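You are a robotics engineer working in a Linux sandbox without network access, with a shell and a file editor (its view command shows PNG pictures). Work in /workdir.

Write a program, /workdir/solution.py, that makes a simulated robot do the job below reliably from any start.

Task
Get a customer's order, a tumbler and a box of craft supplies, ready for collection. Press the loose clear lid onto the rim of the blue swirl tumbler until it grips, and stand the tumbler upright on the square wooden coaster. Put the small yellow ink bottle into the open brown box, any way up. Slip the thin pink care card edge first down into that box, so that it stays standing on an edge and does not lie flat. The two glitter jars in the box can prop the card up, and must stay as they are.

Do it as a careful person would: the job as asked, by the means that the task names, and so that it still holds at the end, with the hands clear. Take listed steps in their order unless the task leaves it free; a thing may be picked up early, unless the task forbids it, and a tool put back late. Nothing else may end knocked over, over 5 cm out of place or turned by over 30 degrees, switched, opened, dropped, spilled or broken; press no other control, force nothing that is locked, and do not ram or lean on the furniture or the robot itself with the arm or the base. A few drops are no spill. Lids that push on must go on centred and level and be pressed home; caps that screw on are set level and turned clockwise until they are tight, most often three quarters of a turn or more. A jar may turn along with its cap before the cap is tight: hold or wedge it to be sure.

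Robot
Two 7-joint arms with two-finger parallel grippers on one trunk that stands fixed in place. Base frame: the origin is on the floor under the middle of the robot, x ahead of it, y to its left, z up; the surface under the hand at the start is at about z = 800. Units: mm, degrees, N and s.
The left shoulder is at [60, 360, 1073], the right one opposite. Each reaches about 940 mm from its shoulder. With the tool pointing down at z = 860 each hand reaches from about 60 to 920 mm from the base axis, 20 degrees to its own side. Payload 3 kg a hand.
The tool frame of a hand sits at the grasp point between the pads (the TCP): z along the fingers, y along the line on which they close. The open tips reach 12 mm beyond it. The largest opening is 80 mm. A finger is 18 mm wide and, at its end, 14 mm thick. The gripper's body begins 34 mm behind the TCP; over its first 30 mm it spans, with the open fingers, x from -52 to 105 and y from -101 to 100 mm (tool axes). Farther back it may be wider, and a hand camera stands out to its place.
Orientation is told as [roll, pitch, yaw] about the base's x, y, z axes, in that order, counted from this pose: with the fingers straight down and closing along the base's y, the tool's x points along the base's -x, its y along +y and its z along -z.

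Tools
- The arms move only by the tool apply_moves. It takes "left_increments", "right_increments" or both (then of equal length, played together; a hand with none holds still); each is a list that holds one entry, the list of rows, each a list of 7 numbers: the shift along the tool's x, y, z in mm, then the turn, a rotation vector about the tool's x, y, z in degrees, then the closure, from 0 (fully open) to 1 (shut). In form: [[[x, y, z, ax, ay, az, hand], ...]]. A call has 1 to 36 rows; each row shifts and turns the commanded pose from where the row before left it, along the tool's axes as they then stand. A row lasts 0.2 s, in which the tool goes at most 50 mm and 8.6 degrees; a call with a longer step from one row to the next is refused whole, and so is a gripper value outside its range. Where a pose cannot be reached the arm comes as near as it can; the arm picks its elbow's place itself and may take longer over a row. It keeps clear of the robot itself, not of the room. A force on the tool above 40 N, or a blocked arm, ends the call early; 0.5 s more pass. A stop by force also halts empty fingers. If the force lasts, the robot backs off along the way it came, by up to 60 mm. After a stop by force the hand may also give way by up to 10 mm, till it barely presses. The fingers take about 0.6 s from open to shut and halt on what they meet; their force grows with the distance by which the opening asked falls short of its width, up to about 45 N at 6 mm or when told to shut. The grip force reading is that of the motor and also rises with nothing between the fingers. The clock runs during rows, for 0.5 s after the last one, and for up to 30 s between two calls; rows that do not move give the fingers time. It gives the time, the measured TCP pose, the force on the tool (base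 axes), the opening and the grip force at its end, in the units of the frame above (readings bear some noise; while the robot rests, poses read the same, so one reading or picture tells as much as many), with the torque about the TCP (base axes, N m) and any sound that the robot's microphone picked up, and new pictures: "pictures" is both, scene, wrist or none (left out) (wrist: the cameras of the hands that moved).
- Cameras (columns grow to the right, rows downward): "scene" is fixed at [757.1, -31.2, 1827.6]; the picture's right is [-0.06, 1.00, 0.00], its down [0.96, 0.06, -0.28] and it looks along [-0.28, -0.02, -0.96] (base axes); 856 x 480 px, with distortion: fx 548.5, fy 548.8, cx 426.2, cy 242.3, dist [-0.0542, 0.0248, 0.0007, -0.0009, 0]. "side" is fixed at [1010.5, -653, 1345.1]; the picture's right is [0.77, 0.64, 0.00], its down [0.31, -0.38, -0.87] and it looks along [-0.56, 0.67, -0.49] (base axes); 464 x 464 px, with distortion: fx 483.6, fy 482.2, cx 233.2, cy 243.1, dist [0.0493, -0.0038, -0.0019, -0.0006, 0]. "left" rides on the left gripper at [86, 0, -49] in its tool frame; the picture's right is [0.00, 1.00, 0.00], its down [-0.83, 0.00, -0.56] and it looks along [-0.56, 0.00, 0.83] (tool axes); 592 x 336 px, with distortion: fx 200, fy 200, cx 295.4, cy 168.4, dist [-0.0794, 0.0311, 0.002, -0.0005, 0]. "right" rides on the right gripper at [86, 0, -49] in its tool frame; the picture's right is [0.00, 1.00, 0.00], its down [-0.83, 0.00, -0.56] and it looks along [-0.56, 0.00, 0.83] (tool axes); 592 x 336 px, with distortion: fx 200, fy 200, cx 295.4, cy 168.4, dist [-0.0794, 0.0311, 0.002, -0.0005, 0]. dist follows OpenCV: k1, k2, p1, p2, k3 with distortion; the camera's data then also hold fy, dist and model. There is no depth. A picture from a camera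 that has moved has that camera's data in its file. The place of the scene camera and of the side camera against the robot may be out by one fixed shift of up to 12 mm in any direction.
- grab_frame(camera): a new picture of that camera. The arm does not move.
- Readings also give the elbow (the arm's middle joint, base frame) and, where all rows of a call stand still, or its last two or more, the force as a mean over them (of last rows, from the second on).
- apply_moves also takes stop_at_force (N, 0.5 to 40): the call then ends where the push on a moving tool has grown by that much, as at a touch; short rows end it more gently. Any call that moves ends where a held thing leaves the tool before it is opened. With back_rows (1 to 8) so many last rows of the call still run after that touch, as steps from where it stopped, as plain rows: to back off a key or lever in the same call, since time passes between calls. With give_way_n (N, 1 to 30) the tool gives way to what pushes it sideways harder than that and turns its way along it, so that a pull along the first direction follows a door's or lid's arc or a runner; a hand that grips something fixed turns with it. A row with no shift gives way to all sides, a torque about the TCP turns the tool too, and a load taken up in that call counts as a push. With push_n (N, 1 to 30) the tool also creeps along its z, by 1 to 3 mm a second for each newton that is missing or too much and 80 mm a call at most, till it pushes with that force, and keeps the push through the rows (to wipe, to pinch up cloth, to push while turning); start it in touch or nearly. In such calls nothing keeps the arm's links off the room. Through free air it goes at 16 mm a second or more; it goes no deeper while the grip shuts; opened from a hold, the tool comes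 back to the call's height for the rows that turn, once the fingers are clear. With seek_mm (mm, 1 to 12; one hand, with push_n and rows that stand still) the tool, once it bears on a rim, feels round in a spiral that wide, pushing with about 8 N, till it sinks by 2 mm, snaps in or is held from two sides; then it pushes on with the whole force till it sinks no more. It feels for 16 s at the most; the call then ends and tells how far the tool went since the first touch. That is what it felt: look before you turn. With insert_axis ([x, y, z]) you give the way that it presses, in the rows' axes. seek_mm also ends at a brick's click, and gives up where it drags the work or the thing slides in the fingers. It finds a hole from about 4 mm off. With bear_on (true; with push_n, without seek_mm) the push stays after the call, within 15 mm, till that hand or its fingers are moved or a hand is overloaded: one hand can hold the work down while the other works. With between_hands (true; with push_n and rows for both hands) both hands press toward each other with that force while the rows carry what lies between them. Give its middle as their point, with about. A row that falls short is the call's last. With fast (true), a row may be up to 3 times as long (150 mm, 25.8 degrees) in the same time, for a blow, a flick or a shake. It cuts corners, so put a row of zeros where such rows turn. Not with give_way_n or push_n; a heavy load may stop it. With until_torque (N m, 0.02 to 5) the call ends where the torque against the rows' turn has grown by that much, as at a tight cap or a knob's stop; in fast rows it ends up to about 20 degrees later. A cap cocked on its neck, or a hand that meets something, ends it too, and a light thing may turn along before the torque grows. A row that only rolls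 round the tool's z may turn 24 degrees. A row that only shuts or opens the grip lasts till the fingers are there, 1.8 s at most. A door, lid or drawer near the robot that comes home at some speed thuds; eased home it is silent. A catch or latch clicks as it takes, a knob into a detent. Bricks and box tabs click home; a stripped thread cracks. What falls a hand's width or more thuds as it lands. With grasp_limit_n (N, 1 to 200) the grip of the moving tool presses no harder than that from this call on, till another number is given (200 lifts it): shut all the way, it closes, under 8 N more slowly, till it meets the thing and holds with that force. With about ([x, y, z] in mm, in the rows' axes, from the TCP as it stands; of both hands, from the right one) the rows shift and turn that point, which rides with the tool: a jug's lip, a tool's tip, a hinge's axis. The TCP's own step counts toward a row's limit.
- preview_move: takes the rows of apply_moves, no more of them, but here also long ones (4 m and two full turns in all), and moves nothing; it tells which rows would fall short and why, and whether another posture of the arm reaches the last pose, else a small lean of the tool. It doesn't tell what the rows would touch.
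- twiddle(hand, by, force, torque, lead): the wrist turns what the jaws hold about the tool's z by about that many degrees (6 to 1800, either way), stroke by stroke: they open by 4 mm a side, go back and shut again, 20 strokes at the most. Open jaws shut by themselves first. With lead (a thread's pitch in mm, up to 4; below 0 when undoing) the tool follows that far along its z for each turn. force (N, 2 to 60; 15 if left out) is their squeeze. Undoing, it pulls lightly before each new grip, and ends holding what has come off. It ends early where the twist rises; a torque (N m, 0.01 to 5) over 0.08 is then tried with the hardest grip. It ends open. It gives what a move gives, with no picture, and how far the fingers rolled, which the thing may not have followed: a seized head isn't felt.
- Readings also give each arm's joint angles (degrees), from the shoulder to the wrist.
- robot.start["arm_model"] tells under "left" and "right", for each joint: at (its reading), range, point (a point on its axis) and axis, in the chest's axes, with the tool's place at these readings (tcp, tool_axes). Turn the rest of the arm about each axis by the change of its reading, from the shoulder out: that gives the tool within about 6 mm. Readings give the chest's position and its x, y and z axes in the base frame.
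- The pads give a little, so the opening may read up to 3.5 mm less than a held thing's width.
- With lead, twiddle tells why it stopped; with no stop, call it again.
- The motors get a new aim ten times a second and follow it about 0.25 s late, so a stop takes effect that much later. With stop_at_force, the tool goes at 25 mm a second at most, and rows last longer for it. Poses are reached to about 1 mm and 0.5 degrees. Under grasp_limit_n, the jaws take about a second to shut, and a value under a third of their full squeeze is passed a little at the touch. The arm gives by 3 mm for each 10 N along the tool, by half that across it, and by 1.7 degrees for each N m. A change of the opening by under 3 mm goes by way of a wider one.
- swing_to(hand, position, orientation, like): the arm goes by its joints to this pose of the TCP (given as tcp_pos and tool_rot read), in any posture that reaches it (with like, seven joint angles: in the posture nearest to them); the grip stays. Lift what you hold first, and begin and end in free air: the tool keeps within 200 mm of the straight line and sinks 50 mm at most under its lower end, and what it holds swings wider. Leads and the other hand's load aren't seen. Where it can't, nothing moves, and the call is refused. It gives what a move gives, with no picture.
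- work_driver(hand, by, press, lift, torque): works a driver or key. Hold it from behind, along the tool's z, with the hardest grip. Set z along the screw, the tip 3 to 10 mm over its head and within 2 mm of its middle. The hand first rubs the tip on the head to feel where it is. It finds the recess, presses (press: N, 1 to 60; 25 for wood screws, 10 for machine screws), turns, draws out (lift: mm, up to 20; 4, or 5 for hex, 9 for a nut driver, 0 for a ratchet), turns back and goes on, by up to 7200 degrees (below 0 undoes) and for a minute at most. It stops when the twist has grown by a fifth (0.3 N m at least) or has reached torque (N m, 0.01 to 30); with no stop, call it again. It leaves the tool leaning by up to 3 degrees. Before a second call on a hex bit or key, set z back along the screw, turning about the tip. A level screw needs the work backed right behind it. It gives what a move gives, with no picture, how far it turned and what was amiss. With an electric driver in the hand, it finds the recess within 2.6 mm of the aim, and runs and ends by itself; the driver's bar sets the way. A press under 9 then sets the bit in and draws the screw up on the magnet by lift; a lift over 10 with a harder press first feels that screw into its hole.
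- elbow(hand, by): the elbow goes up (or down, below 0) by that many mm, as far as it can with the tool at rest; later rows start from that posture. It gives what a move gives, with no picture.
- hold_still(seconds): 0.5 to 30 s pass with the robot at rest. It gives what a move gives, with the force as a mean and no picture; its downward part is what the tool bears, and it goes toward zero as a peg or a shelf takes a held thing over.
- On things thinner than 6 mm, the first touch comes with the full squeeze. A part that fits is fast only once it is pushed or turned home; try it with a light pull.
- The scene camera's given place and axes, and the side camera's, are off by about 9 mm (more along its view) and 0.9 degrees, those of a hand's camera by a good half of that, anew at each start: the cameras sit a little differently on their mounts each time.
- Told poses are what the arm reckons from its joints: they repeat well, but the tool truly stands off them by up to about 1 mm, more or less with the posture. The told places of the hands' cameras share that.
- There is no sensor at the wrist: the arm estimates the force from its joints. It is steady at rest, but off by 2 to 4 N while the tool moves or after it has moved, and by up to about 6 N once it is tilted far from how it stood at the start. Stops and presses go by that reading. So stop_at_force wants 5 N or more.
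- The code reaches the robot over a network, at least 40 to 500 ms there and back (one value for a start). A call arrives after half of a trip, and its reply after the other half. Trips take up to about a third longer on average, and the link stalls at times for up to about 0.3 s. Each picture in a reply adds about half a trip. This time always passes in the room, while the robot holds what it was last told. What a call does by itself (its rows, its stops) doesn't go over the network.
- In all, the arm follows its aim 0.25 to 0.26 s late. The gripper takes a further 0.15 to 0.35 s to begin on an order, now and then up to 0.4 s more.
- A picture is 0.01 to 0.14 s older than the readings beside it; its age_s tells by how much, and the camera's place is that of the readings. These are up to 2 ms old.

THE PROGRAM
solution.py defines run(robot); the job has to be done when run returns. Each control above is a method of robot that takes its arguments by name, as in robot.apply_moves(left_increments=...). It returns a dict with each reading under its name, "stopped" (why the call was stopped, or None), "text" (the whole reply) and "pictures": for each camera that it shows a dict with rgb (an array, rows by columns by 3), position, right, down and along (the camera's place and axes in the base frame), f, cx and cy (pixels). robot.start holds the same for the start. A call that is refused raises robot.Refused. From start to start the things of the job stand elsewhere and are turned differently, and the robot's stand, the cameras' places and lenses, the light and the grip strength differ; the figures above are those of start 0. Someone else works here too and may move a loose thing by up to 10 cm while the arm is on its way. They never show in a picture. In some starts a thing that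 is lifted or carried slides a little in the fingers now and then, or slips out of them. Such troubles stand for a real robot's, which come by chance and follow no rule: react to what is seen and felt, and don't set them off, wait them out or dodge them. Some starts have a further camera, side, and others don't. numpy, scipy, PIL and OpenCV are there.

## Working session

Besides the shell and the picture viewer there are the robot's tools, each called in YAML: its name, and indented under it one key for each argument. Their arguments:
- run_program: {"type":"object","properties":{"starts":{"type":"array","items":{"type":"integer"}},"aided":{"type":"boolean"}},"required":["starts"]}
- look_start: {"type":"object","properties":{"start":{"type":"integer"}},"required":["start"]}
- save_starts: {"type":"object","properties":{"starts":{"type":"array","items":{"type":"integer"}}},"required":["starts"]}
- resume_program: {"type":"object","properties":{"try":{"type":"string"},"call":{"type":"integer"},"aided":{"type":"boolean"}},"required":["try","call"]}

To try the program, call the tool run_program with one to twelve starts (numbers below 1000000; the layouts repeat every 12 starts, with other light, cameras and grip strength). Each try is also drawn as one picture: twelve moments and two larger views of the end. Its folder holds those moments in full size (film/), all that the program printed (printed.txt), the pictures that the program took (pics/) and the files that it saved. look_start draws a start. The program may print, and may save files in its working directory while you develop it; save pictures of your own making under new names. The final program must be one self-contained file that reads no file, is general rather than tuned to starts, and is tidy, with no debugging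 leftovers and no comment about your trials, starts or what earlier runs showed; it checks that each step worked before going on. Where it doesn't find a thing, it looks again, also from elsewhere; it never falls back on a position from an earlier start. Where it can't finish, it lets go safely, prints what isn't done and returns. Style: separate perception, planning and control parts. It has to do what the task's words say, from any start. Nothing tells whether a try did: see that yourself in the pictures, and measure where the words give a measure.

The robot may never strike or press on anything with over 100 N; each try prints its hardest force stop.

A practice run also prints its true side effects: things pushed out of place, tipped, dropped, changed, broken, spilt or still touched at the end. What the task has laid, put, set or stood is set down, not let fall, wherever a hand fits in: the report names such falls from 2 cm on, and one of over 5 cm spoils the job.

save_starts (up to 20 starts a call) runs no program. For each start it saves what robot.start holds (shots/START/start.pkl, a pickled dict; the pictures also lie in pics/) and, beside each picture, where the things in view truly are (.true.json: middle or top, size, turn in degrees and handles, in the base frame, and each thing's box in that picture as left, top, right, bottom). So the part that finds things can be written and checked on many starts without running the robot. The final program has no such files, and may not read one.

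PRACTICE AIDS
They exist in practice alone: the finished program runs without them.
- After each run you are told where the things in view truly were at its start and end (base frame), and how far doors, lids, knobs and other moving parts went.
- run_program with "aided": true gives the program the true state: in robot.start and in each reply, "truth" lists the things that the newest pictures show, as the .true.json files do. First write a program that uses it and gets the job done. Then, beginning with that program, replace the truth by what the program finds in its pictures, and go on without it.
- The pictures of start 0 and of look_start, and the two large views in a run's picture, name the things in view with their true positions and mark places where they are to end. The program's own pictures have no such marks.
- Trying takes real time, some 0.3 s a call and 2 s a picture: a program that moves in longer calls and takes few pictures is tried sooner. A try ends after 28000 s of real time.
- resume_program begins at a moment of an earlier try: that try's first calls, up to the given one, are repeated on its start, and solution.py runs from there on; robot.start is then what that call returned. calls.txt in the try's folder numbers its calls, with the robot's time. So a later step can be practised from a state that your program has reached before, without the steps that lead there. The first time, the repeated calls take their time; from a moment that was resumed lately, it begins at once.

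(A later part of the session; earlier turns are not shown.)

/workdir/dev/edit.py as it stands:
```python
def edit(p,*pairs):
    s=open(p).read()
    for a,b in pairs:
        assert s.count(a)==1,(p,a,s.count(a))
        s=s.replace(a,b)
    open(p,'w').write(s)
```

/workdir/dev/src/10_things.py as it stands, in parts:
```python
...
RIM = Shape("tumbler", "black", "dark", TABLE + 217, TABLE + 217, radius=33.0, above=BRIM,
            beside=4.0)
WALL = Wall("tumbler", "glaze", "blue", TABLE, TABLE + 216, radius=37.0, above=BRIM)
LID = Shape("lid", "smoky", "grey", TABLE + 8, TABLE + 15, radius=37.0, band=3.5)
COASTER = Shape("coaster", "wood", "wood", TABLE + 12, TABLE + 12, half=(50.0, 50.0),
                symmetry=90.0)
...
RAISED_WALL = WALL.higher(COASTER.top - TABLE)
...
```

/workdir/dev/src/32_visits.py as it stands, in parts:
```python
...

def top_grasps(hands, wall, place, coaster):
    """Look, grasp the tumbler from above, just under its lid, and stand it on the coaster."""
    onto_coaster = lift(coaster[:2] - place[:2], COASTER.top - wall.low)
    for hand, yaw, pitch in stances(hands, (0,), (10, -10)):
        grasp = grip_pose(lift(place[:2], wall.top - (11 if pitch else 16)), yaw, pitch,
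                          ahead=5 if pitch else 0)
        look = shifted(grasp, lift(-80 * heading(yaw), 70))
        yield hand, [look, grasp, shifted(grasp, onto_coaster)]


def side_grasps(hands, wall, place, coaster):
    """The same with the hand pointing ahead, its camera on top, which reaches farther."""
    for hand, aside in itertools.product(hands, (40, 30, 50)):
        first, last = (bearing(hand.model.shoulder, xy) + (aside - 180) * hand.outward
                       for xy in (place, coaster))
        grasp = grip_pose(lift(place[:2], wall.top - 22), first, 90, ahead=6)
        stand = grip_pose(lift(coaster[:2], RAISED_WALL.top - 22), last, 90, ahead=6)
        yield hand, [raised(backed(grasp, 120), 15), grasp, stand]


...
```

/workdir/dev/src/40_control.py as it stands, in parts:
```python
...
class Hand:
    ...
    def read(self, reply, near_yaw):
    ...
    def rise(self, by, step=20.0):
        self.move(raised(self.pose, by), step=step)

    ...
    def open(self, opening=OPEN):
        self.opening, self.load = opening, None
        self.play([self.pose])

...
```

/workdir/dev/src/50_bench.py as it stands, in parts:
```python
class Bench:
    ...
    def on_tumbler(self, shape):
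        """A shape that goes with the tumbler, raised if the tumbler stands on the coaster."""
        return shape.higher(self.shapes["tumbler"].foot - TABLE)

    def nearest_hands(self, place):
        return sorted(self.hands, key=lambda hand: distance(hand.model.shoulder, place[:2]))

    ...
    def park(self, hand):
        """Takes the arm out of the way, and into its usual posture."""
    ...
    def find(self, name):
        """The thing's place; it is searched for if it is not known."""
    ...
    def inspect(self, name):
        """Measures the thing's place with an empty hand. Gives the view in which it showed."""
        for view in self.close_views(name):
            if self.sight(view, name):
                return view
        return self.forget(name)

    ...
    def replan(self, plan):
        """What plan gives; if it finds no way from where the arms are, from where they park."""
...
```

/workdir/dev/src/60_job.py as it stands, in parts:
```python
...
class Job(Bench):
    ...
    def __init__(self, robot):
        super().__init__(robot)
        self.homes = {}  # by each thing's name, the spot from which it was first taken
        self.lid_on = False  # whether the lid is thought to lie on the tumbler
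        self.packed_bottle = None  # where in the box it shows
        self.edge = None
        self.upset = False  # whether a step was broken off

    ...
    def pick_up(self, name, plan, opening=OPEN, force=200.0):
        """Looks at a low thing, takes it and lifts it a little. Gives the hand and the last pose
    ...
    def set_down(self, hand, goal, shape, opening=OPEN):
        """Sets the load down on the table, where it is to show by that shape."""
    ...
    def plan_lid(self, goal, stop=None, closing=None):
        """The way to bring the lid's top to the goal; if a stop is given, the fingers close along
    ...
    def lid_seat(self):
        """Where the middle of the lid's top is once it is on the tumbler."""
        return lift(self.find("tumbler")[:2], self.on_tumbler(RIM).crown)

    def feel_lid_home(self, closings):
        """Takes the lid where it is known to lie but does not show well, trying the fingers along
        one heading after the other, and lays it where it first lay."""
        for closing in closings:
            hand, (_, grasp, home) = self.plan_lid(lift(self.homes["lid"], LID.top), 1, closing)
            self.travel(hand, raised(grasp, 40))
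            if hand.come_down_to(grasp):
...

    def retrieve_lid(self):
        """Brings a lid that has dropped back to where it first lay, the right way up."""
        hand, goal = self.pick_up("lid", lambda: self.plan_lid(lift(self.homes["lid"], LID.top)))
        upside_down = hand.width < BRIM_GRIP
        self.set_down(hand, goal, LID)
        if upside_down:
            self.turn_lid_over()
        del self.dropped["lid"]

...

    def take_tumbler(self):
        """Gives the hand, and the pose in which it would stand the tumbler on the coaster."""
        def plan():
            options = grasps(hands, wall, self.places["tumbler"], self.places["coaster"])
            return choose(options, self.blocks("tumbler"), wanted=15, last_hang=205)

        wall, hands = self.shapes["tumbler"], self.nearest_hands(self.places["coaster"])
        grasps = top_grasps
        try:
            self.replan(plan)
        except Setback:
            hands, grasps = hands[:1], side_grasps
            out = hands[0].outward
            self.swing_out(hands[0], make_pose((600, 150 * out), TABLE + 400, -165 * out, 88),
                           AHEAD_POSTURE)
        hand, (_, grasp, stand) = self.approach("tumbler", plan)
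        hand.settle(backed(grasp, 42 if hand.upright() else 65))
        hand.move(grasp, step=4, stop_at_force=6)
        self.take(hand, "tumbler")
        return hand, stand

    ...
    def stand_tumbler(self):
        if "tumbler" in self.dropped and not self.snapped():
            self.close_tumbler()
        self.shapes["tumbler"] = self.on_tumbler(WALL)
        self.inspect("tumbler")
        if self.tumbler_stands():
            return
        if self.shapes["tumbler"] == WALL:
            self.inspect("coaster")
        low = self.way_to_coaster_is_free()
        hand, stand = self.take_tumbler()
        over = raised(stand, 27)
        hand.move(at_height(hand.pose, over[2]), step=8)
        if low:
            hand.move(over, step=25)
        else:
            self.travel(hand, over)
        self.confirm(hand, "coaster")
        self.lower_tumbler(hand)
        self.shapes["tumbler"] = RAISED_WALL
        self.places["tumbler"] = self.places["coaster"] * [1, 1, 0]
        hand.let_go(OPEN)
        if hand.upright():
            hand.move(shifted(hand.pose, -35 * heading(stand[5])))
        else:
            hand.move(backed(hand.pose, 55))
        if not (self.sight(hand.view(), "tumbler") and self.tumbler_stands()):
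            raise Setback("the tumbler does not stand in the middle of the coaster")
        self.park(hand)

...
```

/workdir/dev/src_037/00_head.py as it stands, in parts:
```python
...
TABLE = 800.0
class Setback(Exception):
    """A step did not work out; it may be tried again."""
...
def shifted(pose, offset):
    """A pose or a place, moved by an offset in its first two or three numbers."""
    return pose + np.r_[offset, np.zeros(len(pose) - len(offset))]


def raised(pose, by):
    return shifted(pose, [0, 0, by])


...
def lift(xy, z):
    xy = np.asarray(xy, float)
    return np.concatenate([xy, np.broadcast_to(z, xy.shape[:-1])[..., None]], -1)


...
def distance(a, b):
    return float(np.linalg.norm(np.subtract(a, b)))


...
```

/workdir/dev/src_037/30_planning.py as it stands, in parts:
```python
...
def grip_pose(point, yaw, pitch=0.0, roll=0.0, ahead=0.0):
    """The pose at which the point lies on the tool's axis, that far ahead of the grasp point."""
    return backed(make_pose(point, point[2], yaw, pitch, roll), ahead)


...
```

```bash
cd /workdir && cat dev/src/40_control.py dev/src/50_bench.py
```

```text
# ----------------------------------------------------------------------------------------------
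# Control
# ----------------------------------------------------------------------------------------------

@dataclass
class Load:
    """A thing in a hand."""
    name: str
    grasp: np.ndarray  # the pose in which it was taken up; None if it came off another thing
    corners: np.ndarray  # in the tool's axes


class Hand:
    """One arm with its gripper and camera, and their newest readings."""

    def __init__(self, robot, side, sounds):
        self.robot, self.side = robot, side
        self.outward = 1.0 if side == "left" else -1.0
        self.model = ArmModel(robot.start, side)
        self.mount = None  # of the camera, once measured
        self.opening = OPEN  # as last asked for
        self.load = None
        self.sounds = sounds  # the lid's snaps and pops, as either hand's readings tell of them
        self.dead_ends = []  # poses on the way down to which it has met something
        self.read(robot.start, 0.0)

    def read(self, reply, near_yaw):
        self.pose = read_pose(reply[self.side + "_tcp_pos"], reply[self.side + "_tool_rot"],
                              near_yaw)
        self.joints = np.array(reply[self.side + "_joint angles"])
        self.width = reply[self.side + "_width"]
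        self.force = np.array(reply[self.side + "_force"])  # DBG
        self.stopped = reply["stopped"]
        heard = str(reply.get("heard") or "")
        self.sounds += [sound for sound in ("snap", "pop") if sound in heard]
        if self.load and ("left the tool" in str(self.stopped) or not self.holds(self.load.name)
                          or (self.load.name == "tumbler" and "pop" in heard)):
            name, self.load = self.load.name, None
            raise Slip(name, self.pose[:2])

    def holds(self, name):
        least, most = GRIP_WIDTHS[name]
        return least <= self.width <= most

    def hang(self):
        """How far the hand, with its load, reaches down from the grasp point."""
        if not self.load:
            return 50.0
        return max(-(self.load.corners @ tool_axes(self.pose)[2]).min(), 25.0)

    def upright(self):
        return np.hypot(*self.pose[3:5]) < 60

    def command(self, control, near_yaw, **arguments):
        try:
            reply = control(**arguments)
        except self.robot.Refused as refusal:
            raise Setback(f"a move of the {self.side} arm was refused: {refusal}") from refusal
        self.read(reply, near_yaw)

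    def play(self, poses, **options):
        """One call through the poses."""
        rows = []
        for start, goal in zip([self.pose] + poses, poses):
            axes = tool_axes(start)
            turn = Rotation.from_matrix(axes.T @ tool_axes(goal)).as_rotvec(degrees=True)
            rows.append(np.r_[axes.T @ (goal - start)[:3], turn, 1 - self.opening / OPEN].tolist())
        self.command(self.robot.apply_moves, (self.pose[5] + poses[-1][5]) / 2,
                     **{self.side + "_increments": [rows]}, **options)

    def follow(self, route, step=40.0, turn=7.0, **options):
        """Moves through the route's poses. Tells whether nothing stopped it."""
        poses = []
        for goal in route:
            poses += between(poses[-1] if poses else self.pose, goal, step, turn)
        for i in range(0, len(poses), 30):
            self.play(poses[i:i + 30], **options)
            if self.stopped:
                return False
        return True

    def move(self, *route, step=40.0, **options):
        """Moves through free air."""
        if not self.follow(route, step, **options):
            raise Setback(f"the {self.side} hand has met something")
        if distance(self.pose[:3], route[-1][:3]) > 12:
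            raise Setback(f"the {self.side} hand did not get where it should")

    def settle(self, pose, within=1.0):
        """Moves to a pose close by and trims what is left over."""
        self.move(pose, step=15)
        for _ in range(3):
            left = pose - self.pose
            if np.hypot(*left[:2]) > within or np.abs(left[3:]).max() > 0.4:
                self.play([self.pose + 0.7 * left])

    def lower(self, by, force=6.0, step=3.0):
        """Goes straight down until it meets something. Tells whether it did."""
        return not self.follow([raised(self.pose, -by)], step, stop_at_force=force)

    def come_down_to(self, grasp):
        """Tells whether the open fingers got down to the grasp without meeting anything."""
        for above in (22, 0):
            self.settle(at_height(grasp, self.pose[2]), within=0.4)
            if self.lower(self.pose[2] - grasp[2] - above, force=8, step=4):
                self.dead_ends.append(grasp)
                return False
        self.settle(grasp, within=0.4)
        return True

    def rise(self, by, step=20.0):
        self.move(raised(self.pose, by), step=step)

    def swing(self, pose, like):
        """Goes to the pose by the joints, into the posture nearest to like."""
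        angles = attitude(pose).as_euler("xyz", degrees=True)
        self.command(self.robot.swing_to, pose[5], hand=self.side, position=pose[:3].tolist(),
                     orientation=angles.tolist(), like=like.tolist())
        if self.stopped:
            raise Setback(f"the {self.side} hand has met something")

    def open(self, opening=OPEN):
        self.opening, self.load = opening, None
        self.play([self.pose])

    def let_go(self, opening):
        """Opens and draws back; sideways first if the fingers are left with little room, so that
        they do not catch under a brim."""
        tight = self.load is not None and opening - self.width < 15 and self.upright()
        self.open(opening)
        if tight:
            self.follow([shifted(self.pose, 45 * tool_axes(self.pose)[:, 0])], step=8)
        self.follow([backed(self.pose, 70)], step=15)

    def take(self, name, corners, force=200.0):
        """Shuts the fingers on the thing with these corners."""
        self.opening = 0.0
        self.play([self.pose], grasp_limit_n=force)
        self.play([self.pose] * 2)
        if not self.holds(name):
            raise Setback(f"the {self.side} hand did not get hold of the {name}")
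        self.load = Load(name, self.pose, (corners - self.pose[:3]) @ tool_axes(self.pose))

    def picture(self):
        """A picture taken once the hand has come to rest."""
        self.play([self.pose])
        return self.robot.grab_frame(camera=self.side)["pictures"][self.side]

    def view(self, picture=None, with_load=False):
        """What the hand's camera sees, but for the hand itself and, as a rule, its load."""
        view = View(picture or self.picture(), self.mount)
        self.hide_fingers(view)
        if self.load and not with_load:
            self.hide(view, self.load.corners)
        return view

    def hide(self, view, points):
        view.hide(points @ tool_axes(self.pose).T + self.pose[:3])

    def hide_fingers(self, view):
        inner, slack = self.width / 2, 7.0 if self.mount is None else 2.5
        self.hide(view, box_points((-30, 24), (-100, 100), (-40, -33), 200))
        tip = box_points((-9 - slack, 9 + slack), (inner - slack, inner + 15 + slack),
                         (-6, 12 + slack), 50)
        root = box_points((-12, 12 + slack), (inner - slack, inner + 28 + slack), (-34, -30), 50)
        for sign in (-1, 1):
            self.hide(view, np.vstack([tip, root]) * [1, sign, 1])


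class Bench:
    """The two hands and what is known of the table: finds things, and gets hands to them."""

    def __init__(self, robot):
        self.robot = robot
        self.sounds = []
        self.hands = [Hand(robot, side, self.sounds) for side in ("right", "left")]
        self.busy = self.hands[0]  # the hand that was last sent out
        # By each thing's name: the shape by which it shows at present, where it last stood on
        # the table, and where it was when it slipped out of a hand
        self.shapes = {shape.name: shape for shape in (RIM, LID, COASTER, BOX, CAP, CARD)}
        self.places, self.dropped = {}, {}
        self.jars = []
        self.mistaken = []  # shapes, and spots at which a closer look did not find them
        self.survey_views = []

    def standing(self):
        """The places of the things that are not in a hand."""
        held = [hand.load.name for hand in self.hands if hand.load]
        return {name: place for name, place in self.places.items() if name not in held}

    def block(self, name):
        shape, place = self.shapes[name], self.places[name]
        return Block(place[:2], shape.crown, shape.half, shape.radius + shape.beside, place[2])

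    def blocks(self, *but):
        """The things on the table as obstacles, but for the flat card and those named."""
        return [self.block(name) for name in self.standing() if name not in ("card", *but)]

    def on_tumbler(self, shape):
        """A shape that goes with the tumbler, raised if the tumbler stands on the coaster."""
        return shape.higher(self.shapes["tumbler"].foot - TABLE)

    def nearest_hands(self, place):
        return sorted(self.hands, key=lambda hand: distance(hand.model.shoulder, place[:2]))

    # Getting about

    def other(self, hand):
        return self.hands[hand is self.hands[0]]

    def park(self, hand):
        """Takes the arm out of the way, and into its usual posture."""
        rest = make_pose((420, 450 * hand.outward), TABLE + 400, 0)
        if not hand.upright():
            hand.follow([at_height(hand.pose, TABLE + 400)])
        elif distance(hand.pose, rest) > 20:
            hand.follow([at_height(hand.pose, max(hand.pose[2], RAISED_WALL.top + 65))])
            hand.move(rest)
        if np.abs(hand.joints - PARKED_POSTURE).max() > 20:
            try:
                hand.swing(rest, PARKED_POSTURE)
            except Setback:
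                hand.move(rest)

    def travel(self, hand, pose):
        self.park(self.other(hand))
        self.busy = hand
        if not hand.load:
            hand.opening = OPEN
        hand.move(*route_over(hand.pose, pose, self.blocks(), hand.hang()))

    def swing_out(self, hand, pose, posture):
        """Brings the hand over the pose, pointing down, and swings it into that pose."""
        self.travel(hand, make_pose(pose, max(pose[2], TABLE + 250), np.clip(pose[5], -90, 90)))
        hand.swing(pose, posture)

    def look_from(self, options):
        """Takes a hand to the first of the poses that is to be had, and gives its view."""
        hand, (pose,) = choose(options, self.blocks())
        self.travel(hand, pose)
        return hand.view()

    # Finding things

    def survey(self):
        """Looks over the table with the arms out of the way."""
        for hand in self.hands:
            self.park(hand)
        scene = self.robot.grab_frame(camera="scene")["pictures"]["scene"]
        self.survey_views = [hand.view() for hand in self.hands] + [View(scene)]

    def outlooks(self, name):
        """Further views of the table, one by one; first of where the thing has dropped."""
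        spots = [((430, 150), 0), ((430, -200), 0), ((600, 380), -60), ((600, -420), 60),
                 ((660, 100), -140), ((660, -220), 140)]
        if name in self.dropped:
            x, y = np.clip(self.dropped[name], (450, -450), (700, 450))
            spots = [((x, y + aside), 0) for aside in (60, -60)] + spots
        for xy, yaw in spots:
            hand = self.nearest_hands(xy)[0]
            self.travel(hand, make_pose(xy, TABLE + 300, yaw))
            yield hand.view()

    def likelihood(self, shape, xy):
        """A spot counts for less where a closer look has found nothing, or far from where the
        thing has dropped, and for nothing if the shape's height does not go with the coaster."""
        if shape in (WALL, RAISED_WALL, LID, RAISED_LID) and "coaster" in self.places:
            gap = self.block("coaster").gaps(lift([xy], 0.0))[0]
            if (gap < (35 if shape.name == "lid" else 10)) != (shape in (RAISED_WALL, RAISED_LID)):
                return 0.0
        doubts = sum(other == shape and distance(spot, xy) < 40 for other, spot in self.mistaken)
        doubts += distance(self.dropped.get(shape.name, xy), xy) > 300
        return 1 / (1 + 2 * doubts)

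    def pick_out(self, name, views, least):
        """Notes the place on which the views agree. Tells whether there is one."""
        shapes = [self.shapes[name]]
        if name in self.dropped or any(shape.name == name for shape, _ in self.mistaken):
            shapes = next((guises for guises in GUISES if shapes[0] in guises), shapes)
        entries = [(votes * self.likelihood(shape, sighting.place[:2]), shape, sighting)
                   for shape in shapes for votes, sighting in agreed(views, shape)]
        votes, shape, sighting = max(entries, key=lambda entry: entry[0], default=(0, None, None))
        if votes >= least:
            self.note(shape, sighting)
        return votes >= least

    def note(self, shape, sighting):
        self.shapes[shape.name], self.places[shape.name] = shape, sighting.place
        if sighting.jars:
            self.jars = sighting.jars

    def find(self, name):
        """The thing's place; it is searched for if it is not known."""
        if name not in self.places:
            self.survey()
            views, outlooks = list(self.survey_views), self.outlooks(name)
            while not self.pick_out(name, views, 0.8):
                view = next(outlooks, None)
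                if view is not None:
                    views.append(view)
                elif self.pick_out(name, views, 0.3):
                    break
                else:
                    raise Setback(f"the {name} is nowhere to be seen")
        return self.places[name]

    def sight(self, view, name):
        """Notes the thing's place from a close view. Gives the sighting; None if the thing does
        not show round its last place."""
        tumbler = self.standing().get("tumbler")
        if name != "tumbler" and tumbler is not None:
            view.hide(RAISED_WALL.corners(tumbler, 2))
        sighting = sighting_near(view, self.shapes[name], self.places[name])
        if sighting:
            self.note(self.shapes[name], sighting)
        return sighting

    def forget(self, name):
        self.mistaken.append((self.shapes[name], self.places.pop(name)[:2]))
        raise Setback(f"the {name} is not where it was thought to be")

    def close_views(self, name):
        """Views of the thing from three sides, one by one."""
        place = self.find(name)
        for turn, up in ((0, 0), (45, 100), (-45, 100)):
            yield self.look_from(vantages(self.nearest_hands(place), self.shapes[name], place,
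                                          turn, up))

    def inspect(self, name):
        """Measures the thing's place with an empty hand. Gives the view in which it showed."""
        for view in self.close_views(name):
            if self.sight(view, name):
                return view
        return self.forget(name)

    def look_into_box(self, cue):
        """Looks for that cue in the box, from several sides if need be. Gives the view in which it
        shows and the spot; two Nones if it does not."""
        view, box = self.inspect("box"), self.places["box"]
        for along in (0, 60, -60):
            if along:
                over = shifted(box, along * heading(box[2]) + [60, 0])
                view = self.look_from(vantages(self.nearest_hands(over), BOX, over))
            spot = patch_in_box(view, box, cue)
            if spot is not None:
                return view, spot
        return None, None

    def calibrate(self, hand, name):
        """Measures how the hand's camera sits, from pictures of one thing taken all round."""
        shape, pictures, seen = self.shapes[name], [], []
        low = max(shape.top + 43, TABLE + 160)
        for yaw, z in ((0, low + 100), (-45, low), (60, low), (165, low)):
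            options = circuit_poses(hand, self.find(name)[:2], -hand.outward * yaw, z)
            self.travel(hand, choose(options, self.blocks())[1][0])
            pictures.append(hand.picture())
            seen.append(self.sight(hand.view(pictures[-1]), name) or self.forget(name))
        mount, place, miss = solve_mount(shape, pictures, seen)
        if miss < 1.5:
            seen = [fit(View(picture, mount), shape, place, (3, 2)) for picture in pictures]
            mount, place, miss = solve_mount(shape, pictures, seen)
        if not miss < 1.0:
            raise Setback(f"the pictures of the {name} do not agree")
        hand.mount, self.places[name] = mount, place

    def replan(self, plan):
        """What plan gives; if it finds no way from where the arms are, from where they park."""
        try:
            return plan()
        except Setback:
            if any(hand.load or not hand.upright() for hand in self.hands):
                raise
        for hand in self.hands:
            self.park(hand)
        return plan()

    def approach(self, name, plan):
        """Brings a hand to the first of the poses that plan gives, and looks. If the thing is
        elsewhere by then, it plans anew. Gives the hand and the poses, set right by the look."""
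        for _ in range(4):
            hand, stops = self.replan(plan)
            self.travel(hand, stops[0])
            last = self.places[name]
            if not self.sight(hand.view(), name):
                raise Setback(f"the {name} does not show where it stood")
            change = self.places[name] - last
            if np.hypot(*change[:2]) < 8 and abs(change[2]) < (6 if name == "bottle" else 3):
                return hand, [stops[0], shifted(stops[1], change[:2]), *stops[2:]]
        raise Setback(f"the {name} does not keep still")

    def confirm(self, hand, name, within=4.0):
        """A last look from close by, to see that the thing has not been moved."""
        place = self.places[name]
        sighting = refit(hand.view(), self.shapes[name], place)
        if sighting.shown > 0.15 and (sighting.borne_out < 0.3
                                      or distance(sighting.place[:2], place[:2]) > within):
            raise Setback(f"the {name} has been moved")
```

```bash
cd /workdir && cat dev/src/20_view.py dev/src/22_fit.py dev/src/24_find.py; cat dev/e4.py dev/edit.py dev/build.sh dev/exp.sh dev/mk_resume.py
```

```text
# ----------------------------------------------------------------------------------------------
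# Perception
# ----------------------------------------------------------------------------------------------

class Camera:
    """A camera's lens and place. The mount corrects the place that the robot tells: a shift
    (mm) along and a turn (degrees) about the camera's own axes."""

    def __init__(self, picture, mount=None):
        self.picture = picture
        self.position = np.array(picture["position"], float)
        self.axes = np.array([picture["right"], picture["down"], picture["along"]], float).T
        self.doubt = 9.0 if mount is None else 1.0  # how far off its place may be
        if mount is not None:
            self.position = self.position + self.axes @ mount[:3]
            self.axes = self.axes @ Rotation.from_rotvec(mount[3:], degrees=True).as_matrix()
        self.focal = np.array([picture["f"], picture.get("fy", picture["f"])], float)
        self.middle = np.array([picture["cx"], picture["cy"]], float)
        self.lens = np.array(picture.get("dist", np.zeros(5)), float)

    def distort(self, x, y):
        k1, k2, p1, p2, k3 = self.lens
        r2 = x * x + y * y
        gain = 1 + r2 * (k1 + r2 * (k2 + r2 * k3))
        return np.stack([x * gain + 2 * p1 * x * y + p2 * (r2 + 2 * x * x),
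                         y * gain + 2 * p2 * x * y + p1 * (r2 + 2 * y * y)], -1)

    def project(self, points):
        """Pixels of points; those behind the camera fall far outside the picture."""
        local = (points - self.position) @ self.axes
        depth = np.maximum(local[..., 2], 1e-3)
        x, y = (np.clip(local[..., i] / depth, -3, 3) for i in (0, 1))
        return self.distort(x, y) * self.focal + self.middle

    def onto_plane(self, pixels, z):
        """The xy at which the pixels' rays meet the height z."""
        wanted = (pixels - self.middle) / self.focal
        ideal = wanted
        for _ in range(8):
            ideal = ideal + wanted - self.distort(ideal[..., 0], ideal[..., 1])
        rays = ideal @ self.axes[:, :2].T + self.axes[:, 2]
        lengths = (z - self.position[2]) / rays[..., 2]
        return self.position[:2] + rays[..., :2] * lengths[..., None]


def sample(image, pixels):
    """The image at the pixels; nan outside it."""
    return map_coordinates(image, [pixels[..., 1], pixels[..., 0]], order=1, cval=np.nan)


def table_colour(samples):
    """Of samples of red, green and blue, the well lit ones of the commonest tint are the table."""
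    logs = np.log(samples + 6)
    light, tints = logs.mean(axis=1), logs[:, [0, 2]] - logs[:, [1]]
    bright = tints[light >= np.median(light)][::len(light) // 800 + 1]
    alike = np.linalg.norm(bright[:, None] - bright, axis=2) < 0.08
    grey = np.linalg.norm(tints - bright[np.argmax(alike.sum(axis=1))], axis=1) < 0.3
    return np.median(samples[grey & (light >= np.percentile(light[grey], 40))], axis=0)


class View:
    """A picture as three maps, all logarithms of ratios to the table's colour: light, red
    (against green) and blue (against green). Where the robot hides the scene, clear is 0."""

    def __init__(self, picture, mount=None):
        self.camera = Camera(picture, mount)
        rgb = cv2.GaussianBlur(picture["rgb"].astype(np.float32), (0, 0), 0.7)
        spots = self.camera.project(lift(grid(np.arange(450, 1000, 8), np.arange(-600, 600, 8)),
                                         TABLE))
        found = np.column_stack([sample(rgb[..., i], spots).ravel() for i in range(3)])
        found = found[np.isfinite(found[:, 0])]
        table = table_colour(found if len(found) >= 200 else rgb[::4, ::4].reshape(-1, 3))
        colour = np.log((rgb / table * table.mean() + 6) / (table.mean() + 6))
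        self.light = colour.mean(axis=2)
        self.red, self.blue = colour[..., 0] - colour[..., 1], colour[..., 2] - colour[..., 1]
        self.clear = np.ones(colour.shape[:2], np.uint8)
        self.cues = {}

    def hide(self, points):
        """Marks what lies behind the convex body with these points as unseen."""
        hull = cv2.convexHull(self.camera.project(points).round().astype(np.int32))
        cv2.fillConvexPoly(self.clear, hull, 0)

    def cue(self, name):
        if name not in self.cues:
            self.cues[name] = CUES[name](self).astype(np.float32)
        return np.where(self.clear, self.cues[name], np.float32(np.nan))

    def cue_at(self, name, points):
        return sample(self.cue(name), self.camera.project(points))


@dataclass
class Sighting:
    """A shape fitted to a view, with the edge pixels that bear the fit out."""
    place: np.ndarray
    quality: float  # 0 to 1
    shown: float  # the share of the outline that nothing hides
    borne_out: float  # the share of that on which an edge lies
    edges: dict = field(default_factory=dict)
    jars: list = field(default_factory=list)


CELL = 2.5


def mean_seen(values, otherwise=0.0):
    seen = np.isfinite(values)
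    return float(values[seen].mean()) if seen.any() else otherwise


def region_cells(region):
    (x0, x1), (y0, y1) = region
    return grid(np.arange(x0, x1, CELL), np.arange(y0, y1, CELL))


def around(xy, reach):
    return (xy[0] - reach, xy[0] + reach), (xy[1] - reach, xy[1] + reach)


def peaks(score, count, least):
    rows, columns = np.nonzero((score == maximum_filter(score, 9)) & (score > least))
    order = np.argsort(-score[rows, columns])[:count]
    return list(zip(rows[order], columns[order]))


def propose(view, shape, region, count=4):
    """Rough places at which the cue drops across the shape's outline all round."""
    pad = int((shape.radius + np.hypot(*shape.half) + shape.band) / CELL) + 2
    cells = region_cells(np.array(region) + [-pad * CELL, pad * CELL])
    top = view.cue_at(shape.cue, lift(cells, (shape.low + shape.top) / 2))
    rows, columns = top.shape[0] - 2 * pad, top.shape[1] - 2 * pad

    def window(point):
        i, j = np.round(point / CELL).astype(int) + pad
        return top[i:i + rows, j:j + columns]

    yaws, scores = shape.yaws(), []
    for yaw in yaws:
        total, seen = np.zeros((2, rows, columns), np.float32)
        for point, normal in zip(*shape.outline(np.array([0, 0, yaw]), 24)):
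            drop = window(point - normal * shape.band) - window(point + normal * shape.band)
            known = np.isfinite(drop)
            total += np.where(known, np.clip(drop, -0.3, 0.7), 0)
            seen += known
        scores.append(total / np.maximum(seen, 14) / 0.7)
    best, turn = np.max(scores, axis=0), np.argmax(scores, axis=0)
    return [np.r_[cells[i + pad, j + pad], yaws[turn[i, j]]] for i, j in peaks(best, count, 0.25)]


def trace_edges(view, shape, place, swell, reach):
    """Looks for the steepest drop of the cue across the outline, widened by swell mm, up to
    reach pixels away."""
    camera = view.camera
    points, normals, tangents = shape.contour(place, camera.position)
    outward = lift(normals, 0)
    points = points + outward * swell
    start = camera.project(points)
    across, along = (camera.project(points + step) - start for step in (outward, tangents))
    scale = np.abs(across[:, 0] * along[:, 1] - across[:, 1] * along[:, 0])
    scale = np.maximum(scale / np.maximum(np.linalg.norm(along, axis=1), 1e-6), 0.05)
    steps = np.arange(-reach - 2, reach + 2.01, 0.25)
    offsets = steps / scale[:, None]
    profile = view.cue_at(shape.cue, points[:, None] + outward[:, None] * offsets[..., None])
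    visible = np.isfinite(profile).all(axis=1)
    profile = np.nan_to_num(profile)
    slope = profile[:, 4:-12] - profile[:, 12:-4]
    steps = steps[8:-8]
    best = np.argmax(slope * (1 - 0.4 * (steps / reach) ** 2), axis=1)
    rows = np.arange(len(points))
    crest = np.maximum(slope - 0.7 * slope[rows, best, None], 0)
    crest *= np.abs(steps - steps[best, None]) <= 1.5
    offset = (crest @ steps) / np.maximum(crest.sum(axis=1), 1e-9) / scale
    drop = profile[rows, best] - profile[rows, best + 16]
    strong = visible & (slope[rows, best] > 0.1) & (drop > 0.2)
    return dict(points=points[:, :2], normals=normals, z=points[:, 2], scale=scale, offset=offset,
                visible=visible, strong=strong)


def fit(view, shape, place, reaches=(6, 3, 2)):
    """Draws the shape's outline onto the edges near a rough place."""
    place, swell = np.array(place, float), 0.0
    for reach in reaches:
        edges = trace_edges(view, shape, place, swell, reach)
        normals, arms, scale = edges["normals"], edges["points"] - place[:2], edges["scale"]
        turning = np.radians(arms[:, 0] * normals[:, 1] - arms[:, 1] * normals[:, 0])
        system = np.column_stack([normals, turning, np.ones(len(arms))]) * scale[:, None]
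        wanted, change = edges["offset"] * scale, np.zeros(4)
        for width in np.geomspace(reach, 0.6, 5):
            weight = edges["strong"] / (1 + ((wanted - system @ change) / width) ** 2) ** 2
            weighted = system.T * weight
            change = np.linalg.solve(weighted @ system + np.diag([0.01, 0.01, 0.01, 1.0]),
                                     weighted @ wanted - [0, 0, 0, swell])
        place, swell = place + change[:3], swell + change[3]
    good = edges["strong"] & (np.abs(wanted - system @ change) < np.maximum(0.9, 1.0 * scale))
    found = edges["points"] + normals * edges["offset"][:, None]
    kept = dict(pixels=view.camera.project(lift(found, edges["z"]))[good], z=edges["z"][good],
                scale=scale[good], index=np.flatnonzero(good))
    filled = mean_seen(view.cue_at(shape.fill, shape.inside(place, view.camera.position)))
    quality = good.mean() / max(edges["visible"].mean(), 0.55) * ramp(filled, 0.3, 0.65)
    zoom = view.camera.doubt / max(view.camera.position[2] - shape.top, 30)
    leeway = 2.5 / scale.mean() + zoom * (shape.radius + np.mean(shape.half))
    return Sighting(place, quality * ramp(abs(swell) / leeway, 1.6, 1.0),
                    edges["visible"].mean(), good.sum() / max(edges["visible"].sum(), 1), kept)


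def solve_mount(shape, pictures, sightings):
    """The mount of a hand's camera with which sightings of one thing from several sides agree,
    the thing's place, and how far (pixels) the worst picture stays off."""
    def misses(values):
        points, normals = shape.outline(values[6:9], 96)
        for picture, sighting in zip(pictures, sightings):
            edges = sighting.edges
            xy = Camera(picture, values[:6]).onto_plane(edges["pixels"], edges["z"])
            if shape.radius:
                outside = np.linalg.norm(xy - values[6:8], axis=1) - shape.radius
            else:
                outside = np.sum((xy - points[edges["index"]]) * normals[edges["index"]], axis=1)
            yield outside * edges["scale"] - values[9] - values[10] * edges["scale"]

    def residuals(values):
        spread = np.array([4, 4, 4, 0.4, 0.4, 0.4, 100, 100, 100, 0.5, 0.5])
        return np.concatenate([*misses(values), (values - first) / spread])

    first = np.r_[np.zeros(6), sightings[0].place, 0, 0]
    values = least_squares(residuals, first, loss="soft_l1").x
    return values[:6], values[6:9], max(np.sqrt(np.mean(m ** 2)) for m in misses(values))


def find_flat(view, shape, region, hints):
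    return [fit(view, shape, place) for place in hints + propose(view, shape, region)]


def find_rim(view, shape, region, hints):
    """Dark openings with a blue wall under them."""
    found, eye = find_flat(view, shape, region, hints), view.camera.position
    for sighting in found:
        if distance(eye[:2], sighting.place[:2]) > 4 * WALL.radius:
            blue = view.cue_at(WALL.fill, WALL.inside(sighting.place, eye))
            sighting.quality *= ramp(mean_seen(blue, 0.2), 0.05, 0.25)
    return found


def find_wall(view, shape, region, hints):
    """Blue walls with no blue beside or over them."""
    cells, eye = region_cells(region)[::2, ::2], view.camera.position
    flanks = cells[..., None, :] + shape.radials(cells, eye, [-1, 1]) * (shape.radius + 6)
    crown = cells[..., None, :] + shape.radials(cells, eye, [-0.6, 0, 0.6]) * (shape.radius - 7)
    outside = [lift(flanks, shape.top - down) for down in (10, 70, 130)] + [lift(crown, shape.top)]
    score = 0
    for sign, points in ((1, shape.inside(cells, eye)), (-1, np.concatenate(outside, -2))):
        blue = view.cue_at(shape.fill, points)
        shown = np.maximum(np.isfinite(blue).sum(-1), 0.6 * blue.shape[-1])
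        score += sign * np.nansum(blue, -1) / shown
    places = hints + [np.r_[cells[i, j], 0] for i, j in peaks(score, 3, 0.3)]
    return [fit(view, shape, place, (8, 4, 3, 2)) for place in places]


def find_bottle(view, shape, region, hints):
    """Spots of yellow with a black cap over them and mostly bare table round them."""
    cells = region_cells(np.array(region) + [-35, 35])
    ink, cap, bare = (np.nan_to_num(view.cue_at(cue, lift(cells, TABLE + z)), nan=unseen)
                      for cue, z, unseen in (("yellow", 27, 0), ("cap", 68, 0), ("grey", 27, 0.7)))
    ring = cv2.circle(np.zeros((27, 27), np.float32), (13, 13), 12, 1.0, 2)
    ink, cap = cv2.blur(ink, (11, 11)), cv2.blur(cap, (7, 7))
    eye = view.camera.position
    slant = np.linalg.norm(cells - eye[:2], axis=2) / (eye[2] - TABLE)
    expected = 0.12 + 0.3 * ramp(slant, 0.1, 0.6)  # from straight above the cap hides most ink
    score = (ramp(ink / expected, 0.2, 1.0) * ramp(cap, 0.3, 0.8)
             * ramp(cv2.filter2D(bare, -1, ring / ring.sum()), 0.25, 0.6))
    found = []
    for i, j in peaks(score * (1 + 0.1 * ink + 0.2 * cap), 3, 0.3):
        sighting = fit(view, shape, np.r_[cells[i, j], 0], (4, 3, 2))
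        sighting.quality = score[i, j] * ramp(sighting.quality, -0.2, 0.6)
        found.append(sighting)
    return found


def find_fallen(view, shape, region, hints):
    """Small black blots (cap and nozzle) that point away from some yellow, on table or card."""
    def seen(cue, along, across, unseen):
        points = np.einsum("nij,abj->nabi", turns, grid(along, across)) + middle
        return np.nan_to_num(view.cue_at(cue, lift(points, shape.top)), nan=unseen).mean((1, 2))

    cells = region_cells(np.array(region) + [-50, 50])
    black = np.nan_to_num(view.cue_at(shape.cue, lift(cells, shape.top))) > 0.5
    _, labels, stats, _ = cv2.connectedComponentsWithStats(black.astype(np.uint8))
    turns = np.array([turn_matrix(yaw) for yaw in range(0, 360, 3)])
    found = []
    for label in np.flatnonzero(np.abs(stats[:, cv2.CC_STAT_AREA] * CELL ** 2 - 700) < 450):
        middle = cells[labels == label].mean(axis=0)
        blot = cells[labels == label] - middle
        spread = (blot @ turns[..., 0].T).std(axis=0)
        ink = seen(shape.fill, np.arange(-70, -34, 3), np.arange(-12, 13, 3), 0.0)
        beside = np.arange(-88, 21, 6), [-32, -26, 26, 32]
        score = (ramp(ink - 2 * seen(shape.fill, *beside, 0.0), 0.02, 0.15)
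                 * ramp(seen("flat", *beside, 0.7), 0.25, 0.6)
                 * ramp(spread / spread.min().clip(1), 1.1, 1.5))
        if score.max() > 0.1 and 3.3 < spread.min() and spread.max() < 18:
            yaw = bearing((0, 0), (score * ink) ** 2 @ turns[..., 0])
            back = shape.half[0] - (blot @ heading(yaw)).max()
            found.append(Sighting(np.r_[middle - back * heading(yaw), yaw], score.max(), 1.0, 1.0))
    return found


def find_box(view, shape, region, hints):
    """Brown boxes round two white jar lids."""
    region = np.array(region) + [-60, 60]
    lids = [fit(view, JAR, place, (4, 2, 2)) for place in propose(view, JAR, region, 6)]
    found = []
    for one, other in itertools.combinations([lid for lid in lids if lid.quality > 0.35], 2):
        span = other.place[:2] - one.place[:2]
        if 40 < np.linalg.norm(span) < 200:
            yaw = bearing(one.place, other.place)
            sighting = fit(view, shape, np.r_[one.place[:2] + span / 2, yaw], (8, 4, 2))
            sighting.jars = [one.place[:2], other.place[:2]]
            found.append(sighting)
    if not any(sighting.quality > 0.6 for sighting in found):
        found += [fit(view, shape, place, (8, 4, 2)) for place in hints]
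    return found


def sightings(view, shape, region, hints=()):
    """Where the view may show the thing, the likeliest place first. Hints are tried as well."""
    finder = {RIM.cue: find_rim, WALL.cue: find_wall, CAP.cue: find_bottle,
              FALLEN.cue: find_fallen, BOX.cue: find_box}
    found = finder.get(shape.cue, find_flat)(view, shape, region, list(hints))
    return sorted(found, key=lambda sighting: -sighting.quality)


def sighting_near(view, shape, last):
    """The thing round its last place, turned as little as its symmetry allows; None if it does
    not show. Right at that place a poorer fit will do."""
    found = [sighting for sighting in sightings(view, shape, around(last, 130), [last])
             if sighting.quality >= (0.4 if distance(sighting.place[:2], last[:2]) < 6 else 0.6)]
    if not found:
        return None
    best = found[0]
    place = np.r_[best.place[:2], last[2] + wrap(best.place[2] - last[2], shape.symmetry)]
    if abs(wrap(place[2] - best.place[2])) > 1:
        again = fit(view, shape, place, (2,))
        place, best.edges = again.place, again.edges
    best.place = place
    return best


def refit(view, shape, place):
    """How far a view bears out a place that is already well known."""
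    return fit(view, shape, place, (4, 3, 2))


def base_offset(view, coaster):
    """How far off the coaster's middle the held tumbler's base stands; 0 if it does not show."""
    sighting = fit(view, BASE, coaster, (12, 8, 4, 2))
    return (sighting.place - coaster)[:2] * (sighting.borne_out > 0.45)


def patch_in_box(view, box, cue):
    """The middle of what shows of that cue through the box's opening; None if nothing does."""
    opening = grid(*(np.arange(5 - half, half - 4) for half in BOX.half))
    cells = box[:2] + opening @ turn_matrix(box[2]).T
    patch = cv2.blur(np.nan_to_num(view.cue_at(cue, lift(cells, BOX.top))), (9, 9))
    return cells[patch > 0.8 * patch.max()].mean(axis=0) if patch.max() > 0.4 else None


def card_lies_across(view, box):
    """Whether the card lies flat on top of the box and its jars."""
    across = sightings(view, CARD.higher(JAR.top - TABLE), around(box, BOX.half[0]))
    return any(sighting.quality > 0.75 for sighting in across)


def way_is_bare(view, start, goal, reach):
    """Whether the view shows only table within reach of the line between two places, as far as
    it shows anything there."""
    along = np.arange(0, distance(start[:2], goal[:2]), CELL)
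    cells = grid(along, np.arange(-reach, reach, CELL)) @ turn_matrix(bearing(start, goal)).T
    bare = view.cue_at("grey", lift(start[:2] + cells, TABLE))
    return bool(cv2.blur(np.nan_to_num(bare, nan=1.0), (7, 7)).min() > 0.35)


def held_card(view, pose, expected):
    """The corners, in the tool's axes, of the card that another hand holds in that pose: the
    expected ones, unless it is seen to have slid or turned. The view is turned so that the card's
    plane stands for the table."""
    camera, axes = view.camera, tool_axes(pose)
    side = np.sign((camera.position - pose[:3]) @ axes[:, 1])
    plane = np.array([[0, side, 0], [0, 0, side], [1, 0, 0]])
    camera.position = (camera.position - pose[:3]) @ axes @ plane + [0, 0, CARD.top]
    camera.axes = (axes @ plane).T @ camera.axes
    middle = np.r_[(expected.mean(axis=0) @ plane)[:2], 0]
    found = sightings(view, CARD, around(middle, 40), [middle])[0]
    slid, _, turned = found.place - middle
    print("held card", found.place - middle, found.quality, found.shown)  # DBG
    if found.quality < 0.5 or (abs(slid) < 5 and abs(wrap(turned, 180)) < 6):
        return expected
    return (CARD.corners(found.place)[:4] - [0, 0, TABLE]) @ plane.T


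WORKSPACE = ((350.0, 1080.0), (-750.0, 750.0))


def agreed(views, shape):
    """The sightings that the views bear out best, with their votes, the best first."""
    seen = [sightings(view, shape, WORKSPACE) for view in views]
    ranked = []
    for sighting in itertools.chain(*seen):
        votes = sum(max([0] + [other.quality - 0.35 for other in found
                               if distance(other.place[:2], sighting.place[:2]) < 40])
                    for found in seen)
        if sighting.quality > 0.5:
            ranked.append((votes, sighting))
    return sorted(ranked, key=lambda entry: (-entry[0], -entry[1].quality))


@dataclass
class Edge:
    """The table's edge toward the robot: a point on it and the heading square onto the table."""
    point: np.ndarray
    inward: float

    def depth(self, xy):
        return (xy - self.point) @ heading(self.inward)

    def at_depth(self, xy, depth):
        """The point abreast of xy that lies so far inside the edge."""
        return xy + heading(self.inward) * (depth - self.depth(xy))


def find_table_edge(views, guess, reach, width, length):
    """The straight line within reach of the guess across which the views change colour most,
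    over a strip of that width and length; None if no line stands out."""
    depths = np.arange(-reach - width, reach + width + 1.0)
    cells = grid(depths, np.arange(-length / 2, length / 2, 8))
    angles = guess.inward + np.arange(-4, 4.1, 0.5)
    strength = np.zeros((len(angles), len(depths) - width))
    for view, (i, angle) in itertools.product(views, enumerate(angles)):
        pixels = view.camera.project(lift(cells @ turn_matrix(angle).T + guess.point, TABLE))
        change = 0
        for weight, channel in ((1, view.light), (2, view.red), (2, view.blue)):
            strip = sample(np.where(view.clear, channel, np.nan), pixels)
            across = cv2.blur(np.nan_to_num(strip[width:] - strip[:-width]), (5, 3))
            change = change + weight * np.abs(across)
        line = np.minimum(change, 0.2).mean(axis=1)
        strength[i] += np.sqrt(np.maximum(line - np.median(line), 0)) / len(views)
    i, j = np.unravel_index(np.argmax(strength), strength.shape)
    if strength[i, j] < 0.12:
        return None
    crest = np.maximum(strength[i] - 0.8 * strength[i, j], 0)
    crest *= np.abs(np.arange(len(crest)) - j) <= width
    depth = np.average(depths[:-width] + width / 2, weights=crest)
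    return Edge(guess.point + heading(angles[i]) * depth, angles[i])

def run(robot):
    job=Job(robot)
    for h,m in zip(job.hands,[[-2.386462201967452, 3.5702568196202296, -3.7948934456794623, -0.284237687166413, 0.046624591909624875, 0.17999001252905658], [3.2981814939756604, 1.0711366202993078, 1.906920131251151, 0.03601615031784664, -0.196244806232525, 0.132682206778201]]): h.mount=np.array(m)
    job.places.update(coaster=np.array([478.,-192,58]),box=np.array([650.,50,-90]),tumbler=np.array([560.,-326,0]))
    job.homes['lid']=np.array([490.,-50]); job.shapes['tumbler']=WALL
    job.sounds+=['snap','pop']; job.busy.opening=0.0; job.upset=True
    job.note_drop('tumbler',job.busy.pose[:2])
    if not job.attempt(job.stand_tumbler): print('Not done')
    job.attempt(job.finish)
def edit(p,*pairs):
    s=open(p).read()
    for a,b in pairs:
        assert s.count(a)==1,(p,a,s.count(a))
        s=s.replace(a,b)
    open(p,'w').write(s)
#!/bin/bash
cd /workdir
if [ "$1" = final ]; then cat dev/src/*.py | grep -v '# DBG$' > solution.py; else cat dev/src/*.py dev/hook.py > solution.py; fi
python -m py_compile solution.py && wc -l solution.py; rm -rf __pycache__
#!/bin/bash
cd /workdir; cat dev/src/*.py $1 dev/hook.py > solution.py; python -m py_compile solution.py; rm -rf __pycache__
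"""usage: mk_resume.py RUN 'steps' 'extra python' -> e4.py"""
from load import *
import sys
V=pickle.load(open(f'/workdir/runs/{sys.argv[1]}/views.pkl','rb'))
ms=[]
for v in V:
    p=v['pic']; A=np.array([p['right'],p['down'],p['along']]).T
    m=np.r_[A.T@(v['position']-p['position']),Rotation.from_matrix(A.T@v['axes']).as_rotvec(degrees=True)]
    if np.abs(m[:3]).max()>0.05 and not any(np.abs(m-o).max()<0.05 for o in ms): ms.append(m)
print(ms)
open('e4.py','w').write(f'''
def run(robot):
    job=Job(robot)
    for h,m in zip(job.hands,{[m.tolist() for m in ms[:2]]}): h.mount=np.array(m)
    {sys.argv[3]}
    for h in job.hands: h.open()
    job.survey()
    for name in job.shapes: job.pick_out(name,job.survey_views,0.8)
    print(job.places)
    for step in {sys.argv[2].split()}:
        if not job.attempt(getattr(job,step)): print('Not done',step)
    job.attempt(job.finish)
''')
```

```bash
cd /workdir/dev && cp -r src src_043 && python - <<'EOF'
from edit import edit
edit('src/32_visits.py',
('''def top_grasps(hands, wall, place, coaster):
    """Look, grasp the tumbler from above, just under its lid, and stand it on the coaster."""
    onto_coaster = lift(coaster[:2] - place[:2], COASTER.top - wall.low)
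''','''def top_grasps(hands, wall, place, goal):
    """Look, grasp the tumbler from above, just under its lid, and stand it on that point."""
    way = goal - lift(place[:2], wall.low)
'''),
('shifted(grasp, onto_coaster)]','shifted(grasp, way)]'),
('def side_grasps(hands, wall, place, coaster):','def side_grasps(hands, wall, place, goal):'),
('for xy in (place, coaster))','for xy in (place, goal))'),
('stand = grip_pose(lift(coaster[:2], RAISED_WALL.top - 22), last, 90, ahead=6)',
 'stand = grip_pose(raised(goal, grasp[2] - wall.low), last, 90, ahead=6)'))
edit('src/60_job.py',
('''    def retrieve_lid(self):
        """Brings a lid that has dropped back to where it first lay, the right way up."""
        hand, goal = self.pick_up("lid", lambda: self.plan_lid(lift(self.homes["lid"], LID.top)))
''','''    def set_tumbler_aside(self):
        """Makes room round a lid that has dropped beside the tumbler: the two swap their homes."""
        lid, spot = self.places["lid"][:2], self.homes["lid"]
        if distance(lid, self.places["tumbler"][:2]) > 200 or distance(lid, spot) < 110:
            raise Setback("no way to reach the lid was found")
        self.shapes["tumbler"] = self.on_tumbler(WALL)
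        hand, stand = self.take_tumbler(lift(spot, TABLE))
        hand.rise(27, step=8)
        self.set_down(hand, stand, WALL)
        self.homes["lid"], self.homes["tumbler"] = self.homes["tumbler"], spot
        self.park(hand)
        self.inspect("lid")

    def retrieve_lid(self):
        """Brings a lid that has dropped back to its home, the right way up."""
        def plan():
            return self.plan_lid(lift(self.homes["lid"], LID.top))

        try:
            self.replan(plan)
        except Setback:
            self.set_tumbler_aside()
        hand, goal = self.pick_up("lid", plan)
'''),
('''        self.find("tumbler")
        self.shapes["tumbler"] = self.on_tumbler(RIM)
        for name in ("box", "lid"):
            self.inspect(name)
        if "lid" in self.dropped:
            self.retrieve_lid()
        self.inspect("tumbler")
''','''        self.find("tumbler")
        for name in ("box", "lid"):
            self.inspect(name)
        if "lid" in self.dropped:
            self.retrieve_lid()
        self.shapes["tumbler"] = self.on_tumbler(RIM)
        self.inspect("tumbler")
'''),
('''    def take_tumbler(self):
        """Gives the hand, and the pose in which it would stand the tumbler on the coaster."""
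        def plan():
            options = grasps(hands, wall, self.places["tumbler"], self.places["coaster"])
''','''    def take_tumbler(self, goal):
        """Gives the hand, and the pose in which it would stand the tumbler on that point."""
        def plan():
            options = grasps(hands, wall, self.places["tumbler"], goal)
'''),
('''self.shapes["tumbler"], self.nearest_hands(self.places["coaster"])''','''self.shapes["tumbler"], self.nearest_hands(goal)'''),
('hand, stand = self.take_tumbler()','hand, stand = self.take_tumbler(lift(self.places["coaster"][:2], COASTER.top))'),
('self.homes = {}  # by each thing\'s name, the spot from which it was first taken','self.homes = {}  # by each thing\'s name, a free spot: as a rule where it was first taken'),
)
s=open('e4.py').read().replace('zip(job.hands,','zip(job.hands[::-1],')
open('e4.py','w').write(s)
EOF
cd /workdir && dev/exp.sh dev/e4.py; sed -n 100,112p runs/042_start105/calls.txt | cut -c1-200; ls runs | tail -16; cat runs/043_start105/calls.txt | head -20 | cut -c1-200
```

```text
100 164.4 s grab_frame
101 166.7 s apply_moves
102 169.7 s apply_moves
103 171.7 s apply_moves
104 173.0 s apply_moves
105 175.5 s apply_moves
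106 177.7 s apply_moves
107 178.8 s apply_moves
108 179.1 s grab_frame
109 182.5 s apply_moves
110 184.5 s apply_moves
111 186.2 s apply_moves
112 188.1 s apply_moves
041_start72
041_start74
041_start76
042_start100
042_start101
042_start102
042_start103
042_start104
042_start105
042_start106
042_start107
042_start108
042_start109
042_start110
042_start111
043_start105
1 0.9 s apply_moves
2 2.7 s apply_moves
3 3.8 s apply_moves
4 7.2 s apply_moves
5 7.5 s grab_frame
6 8.7 s apply_moves
7 9.1 s grab_frame
8 11.1 s apply_moves
9 11.4 s grab_frame
10 15.6 s apply_moves
11 16.7 s apply_moves
12 17.1 s grab_frame
13 19.9 s apply_moves
14 20.9 s apply_moves
15 21.3 s grab_frame
16 25.9 s apply_moves
17 27.0 s apply_moves
18 27.3 s grab_frame
19 32.0 s apply_moves
20 33.1 s apply_moves
```

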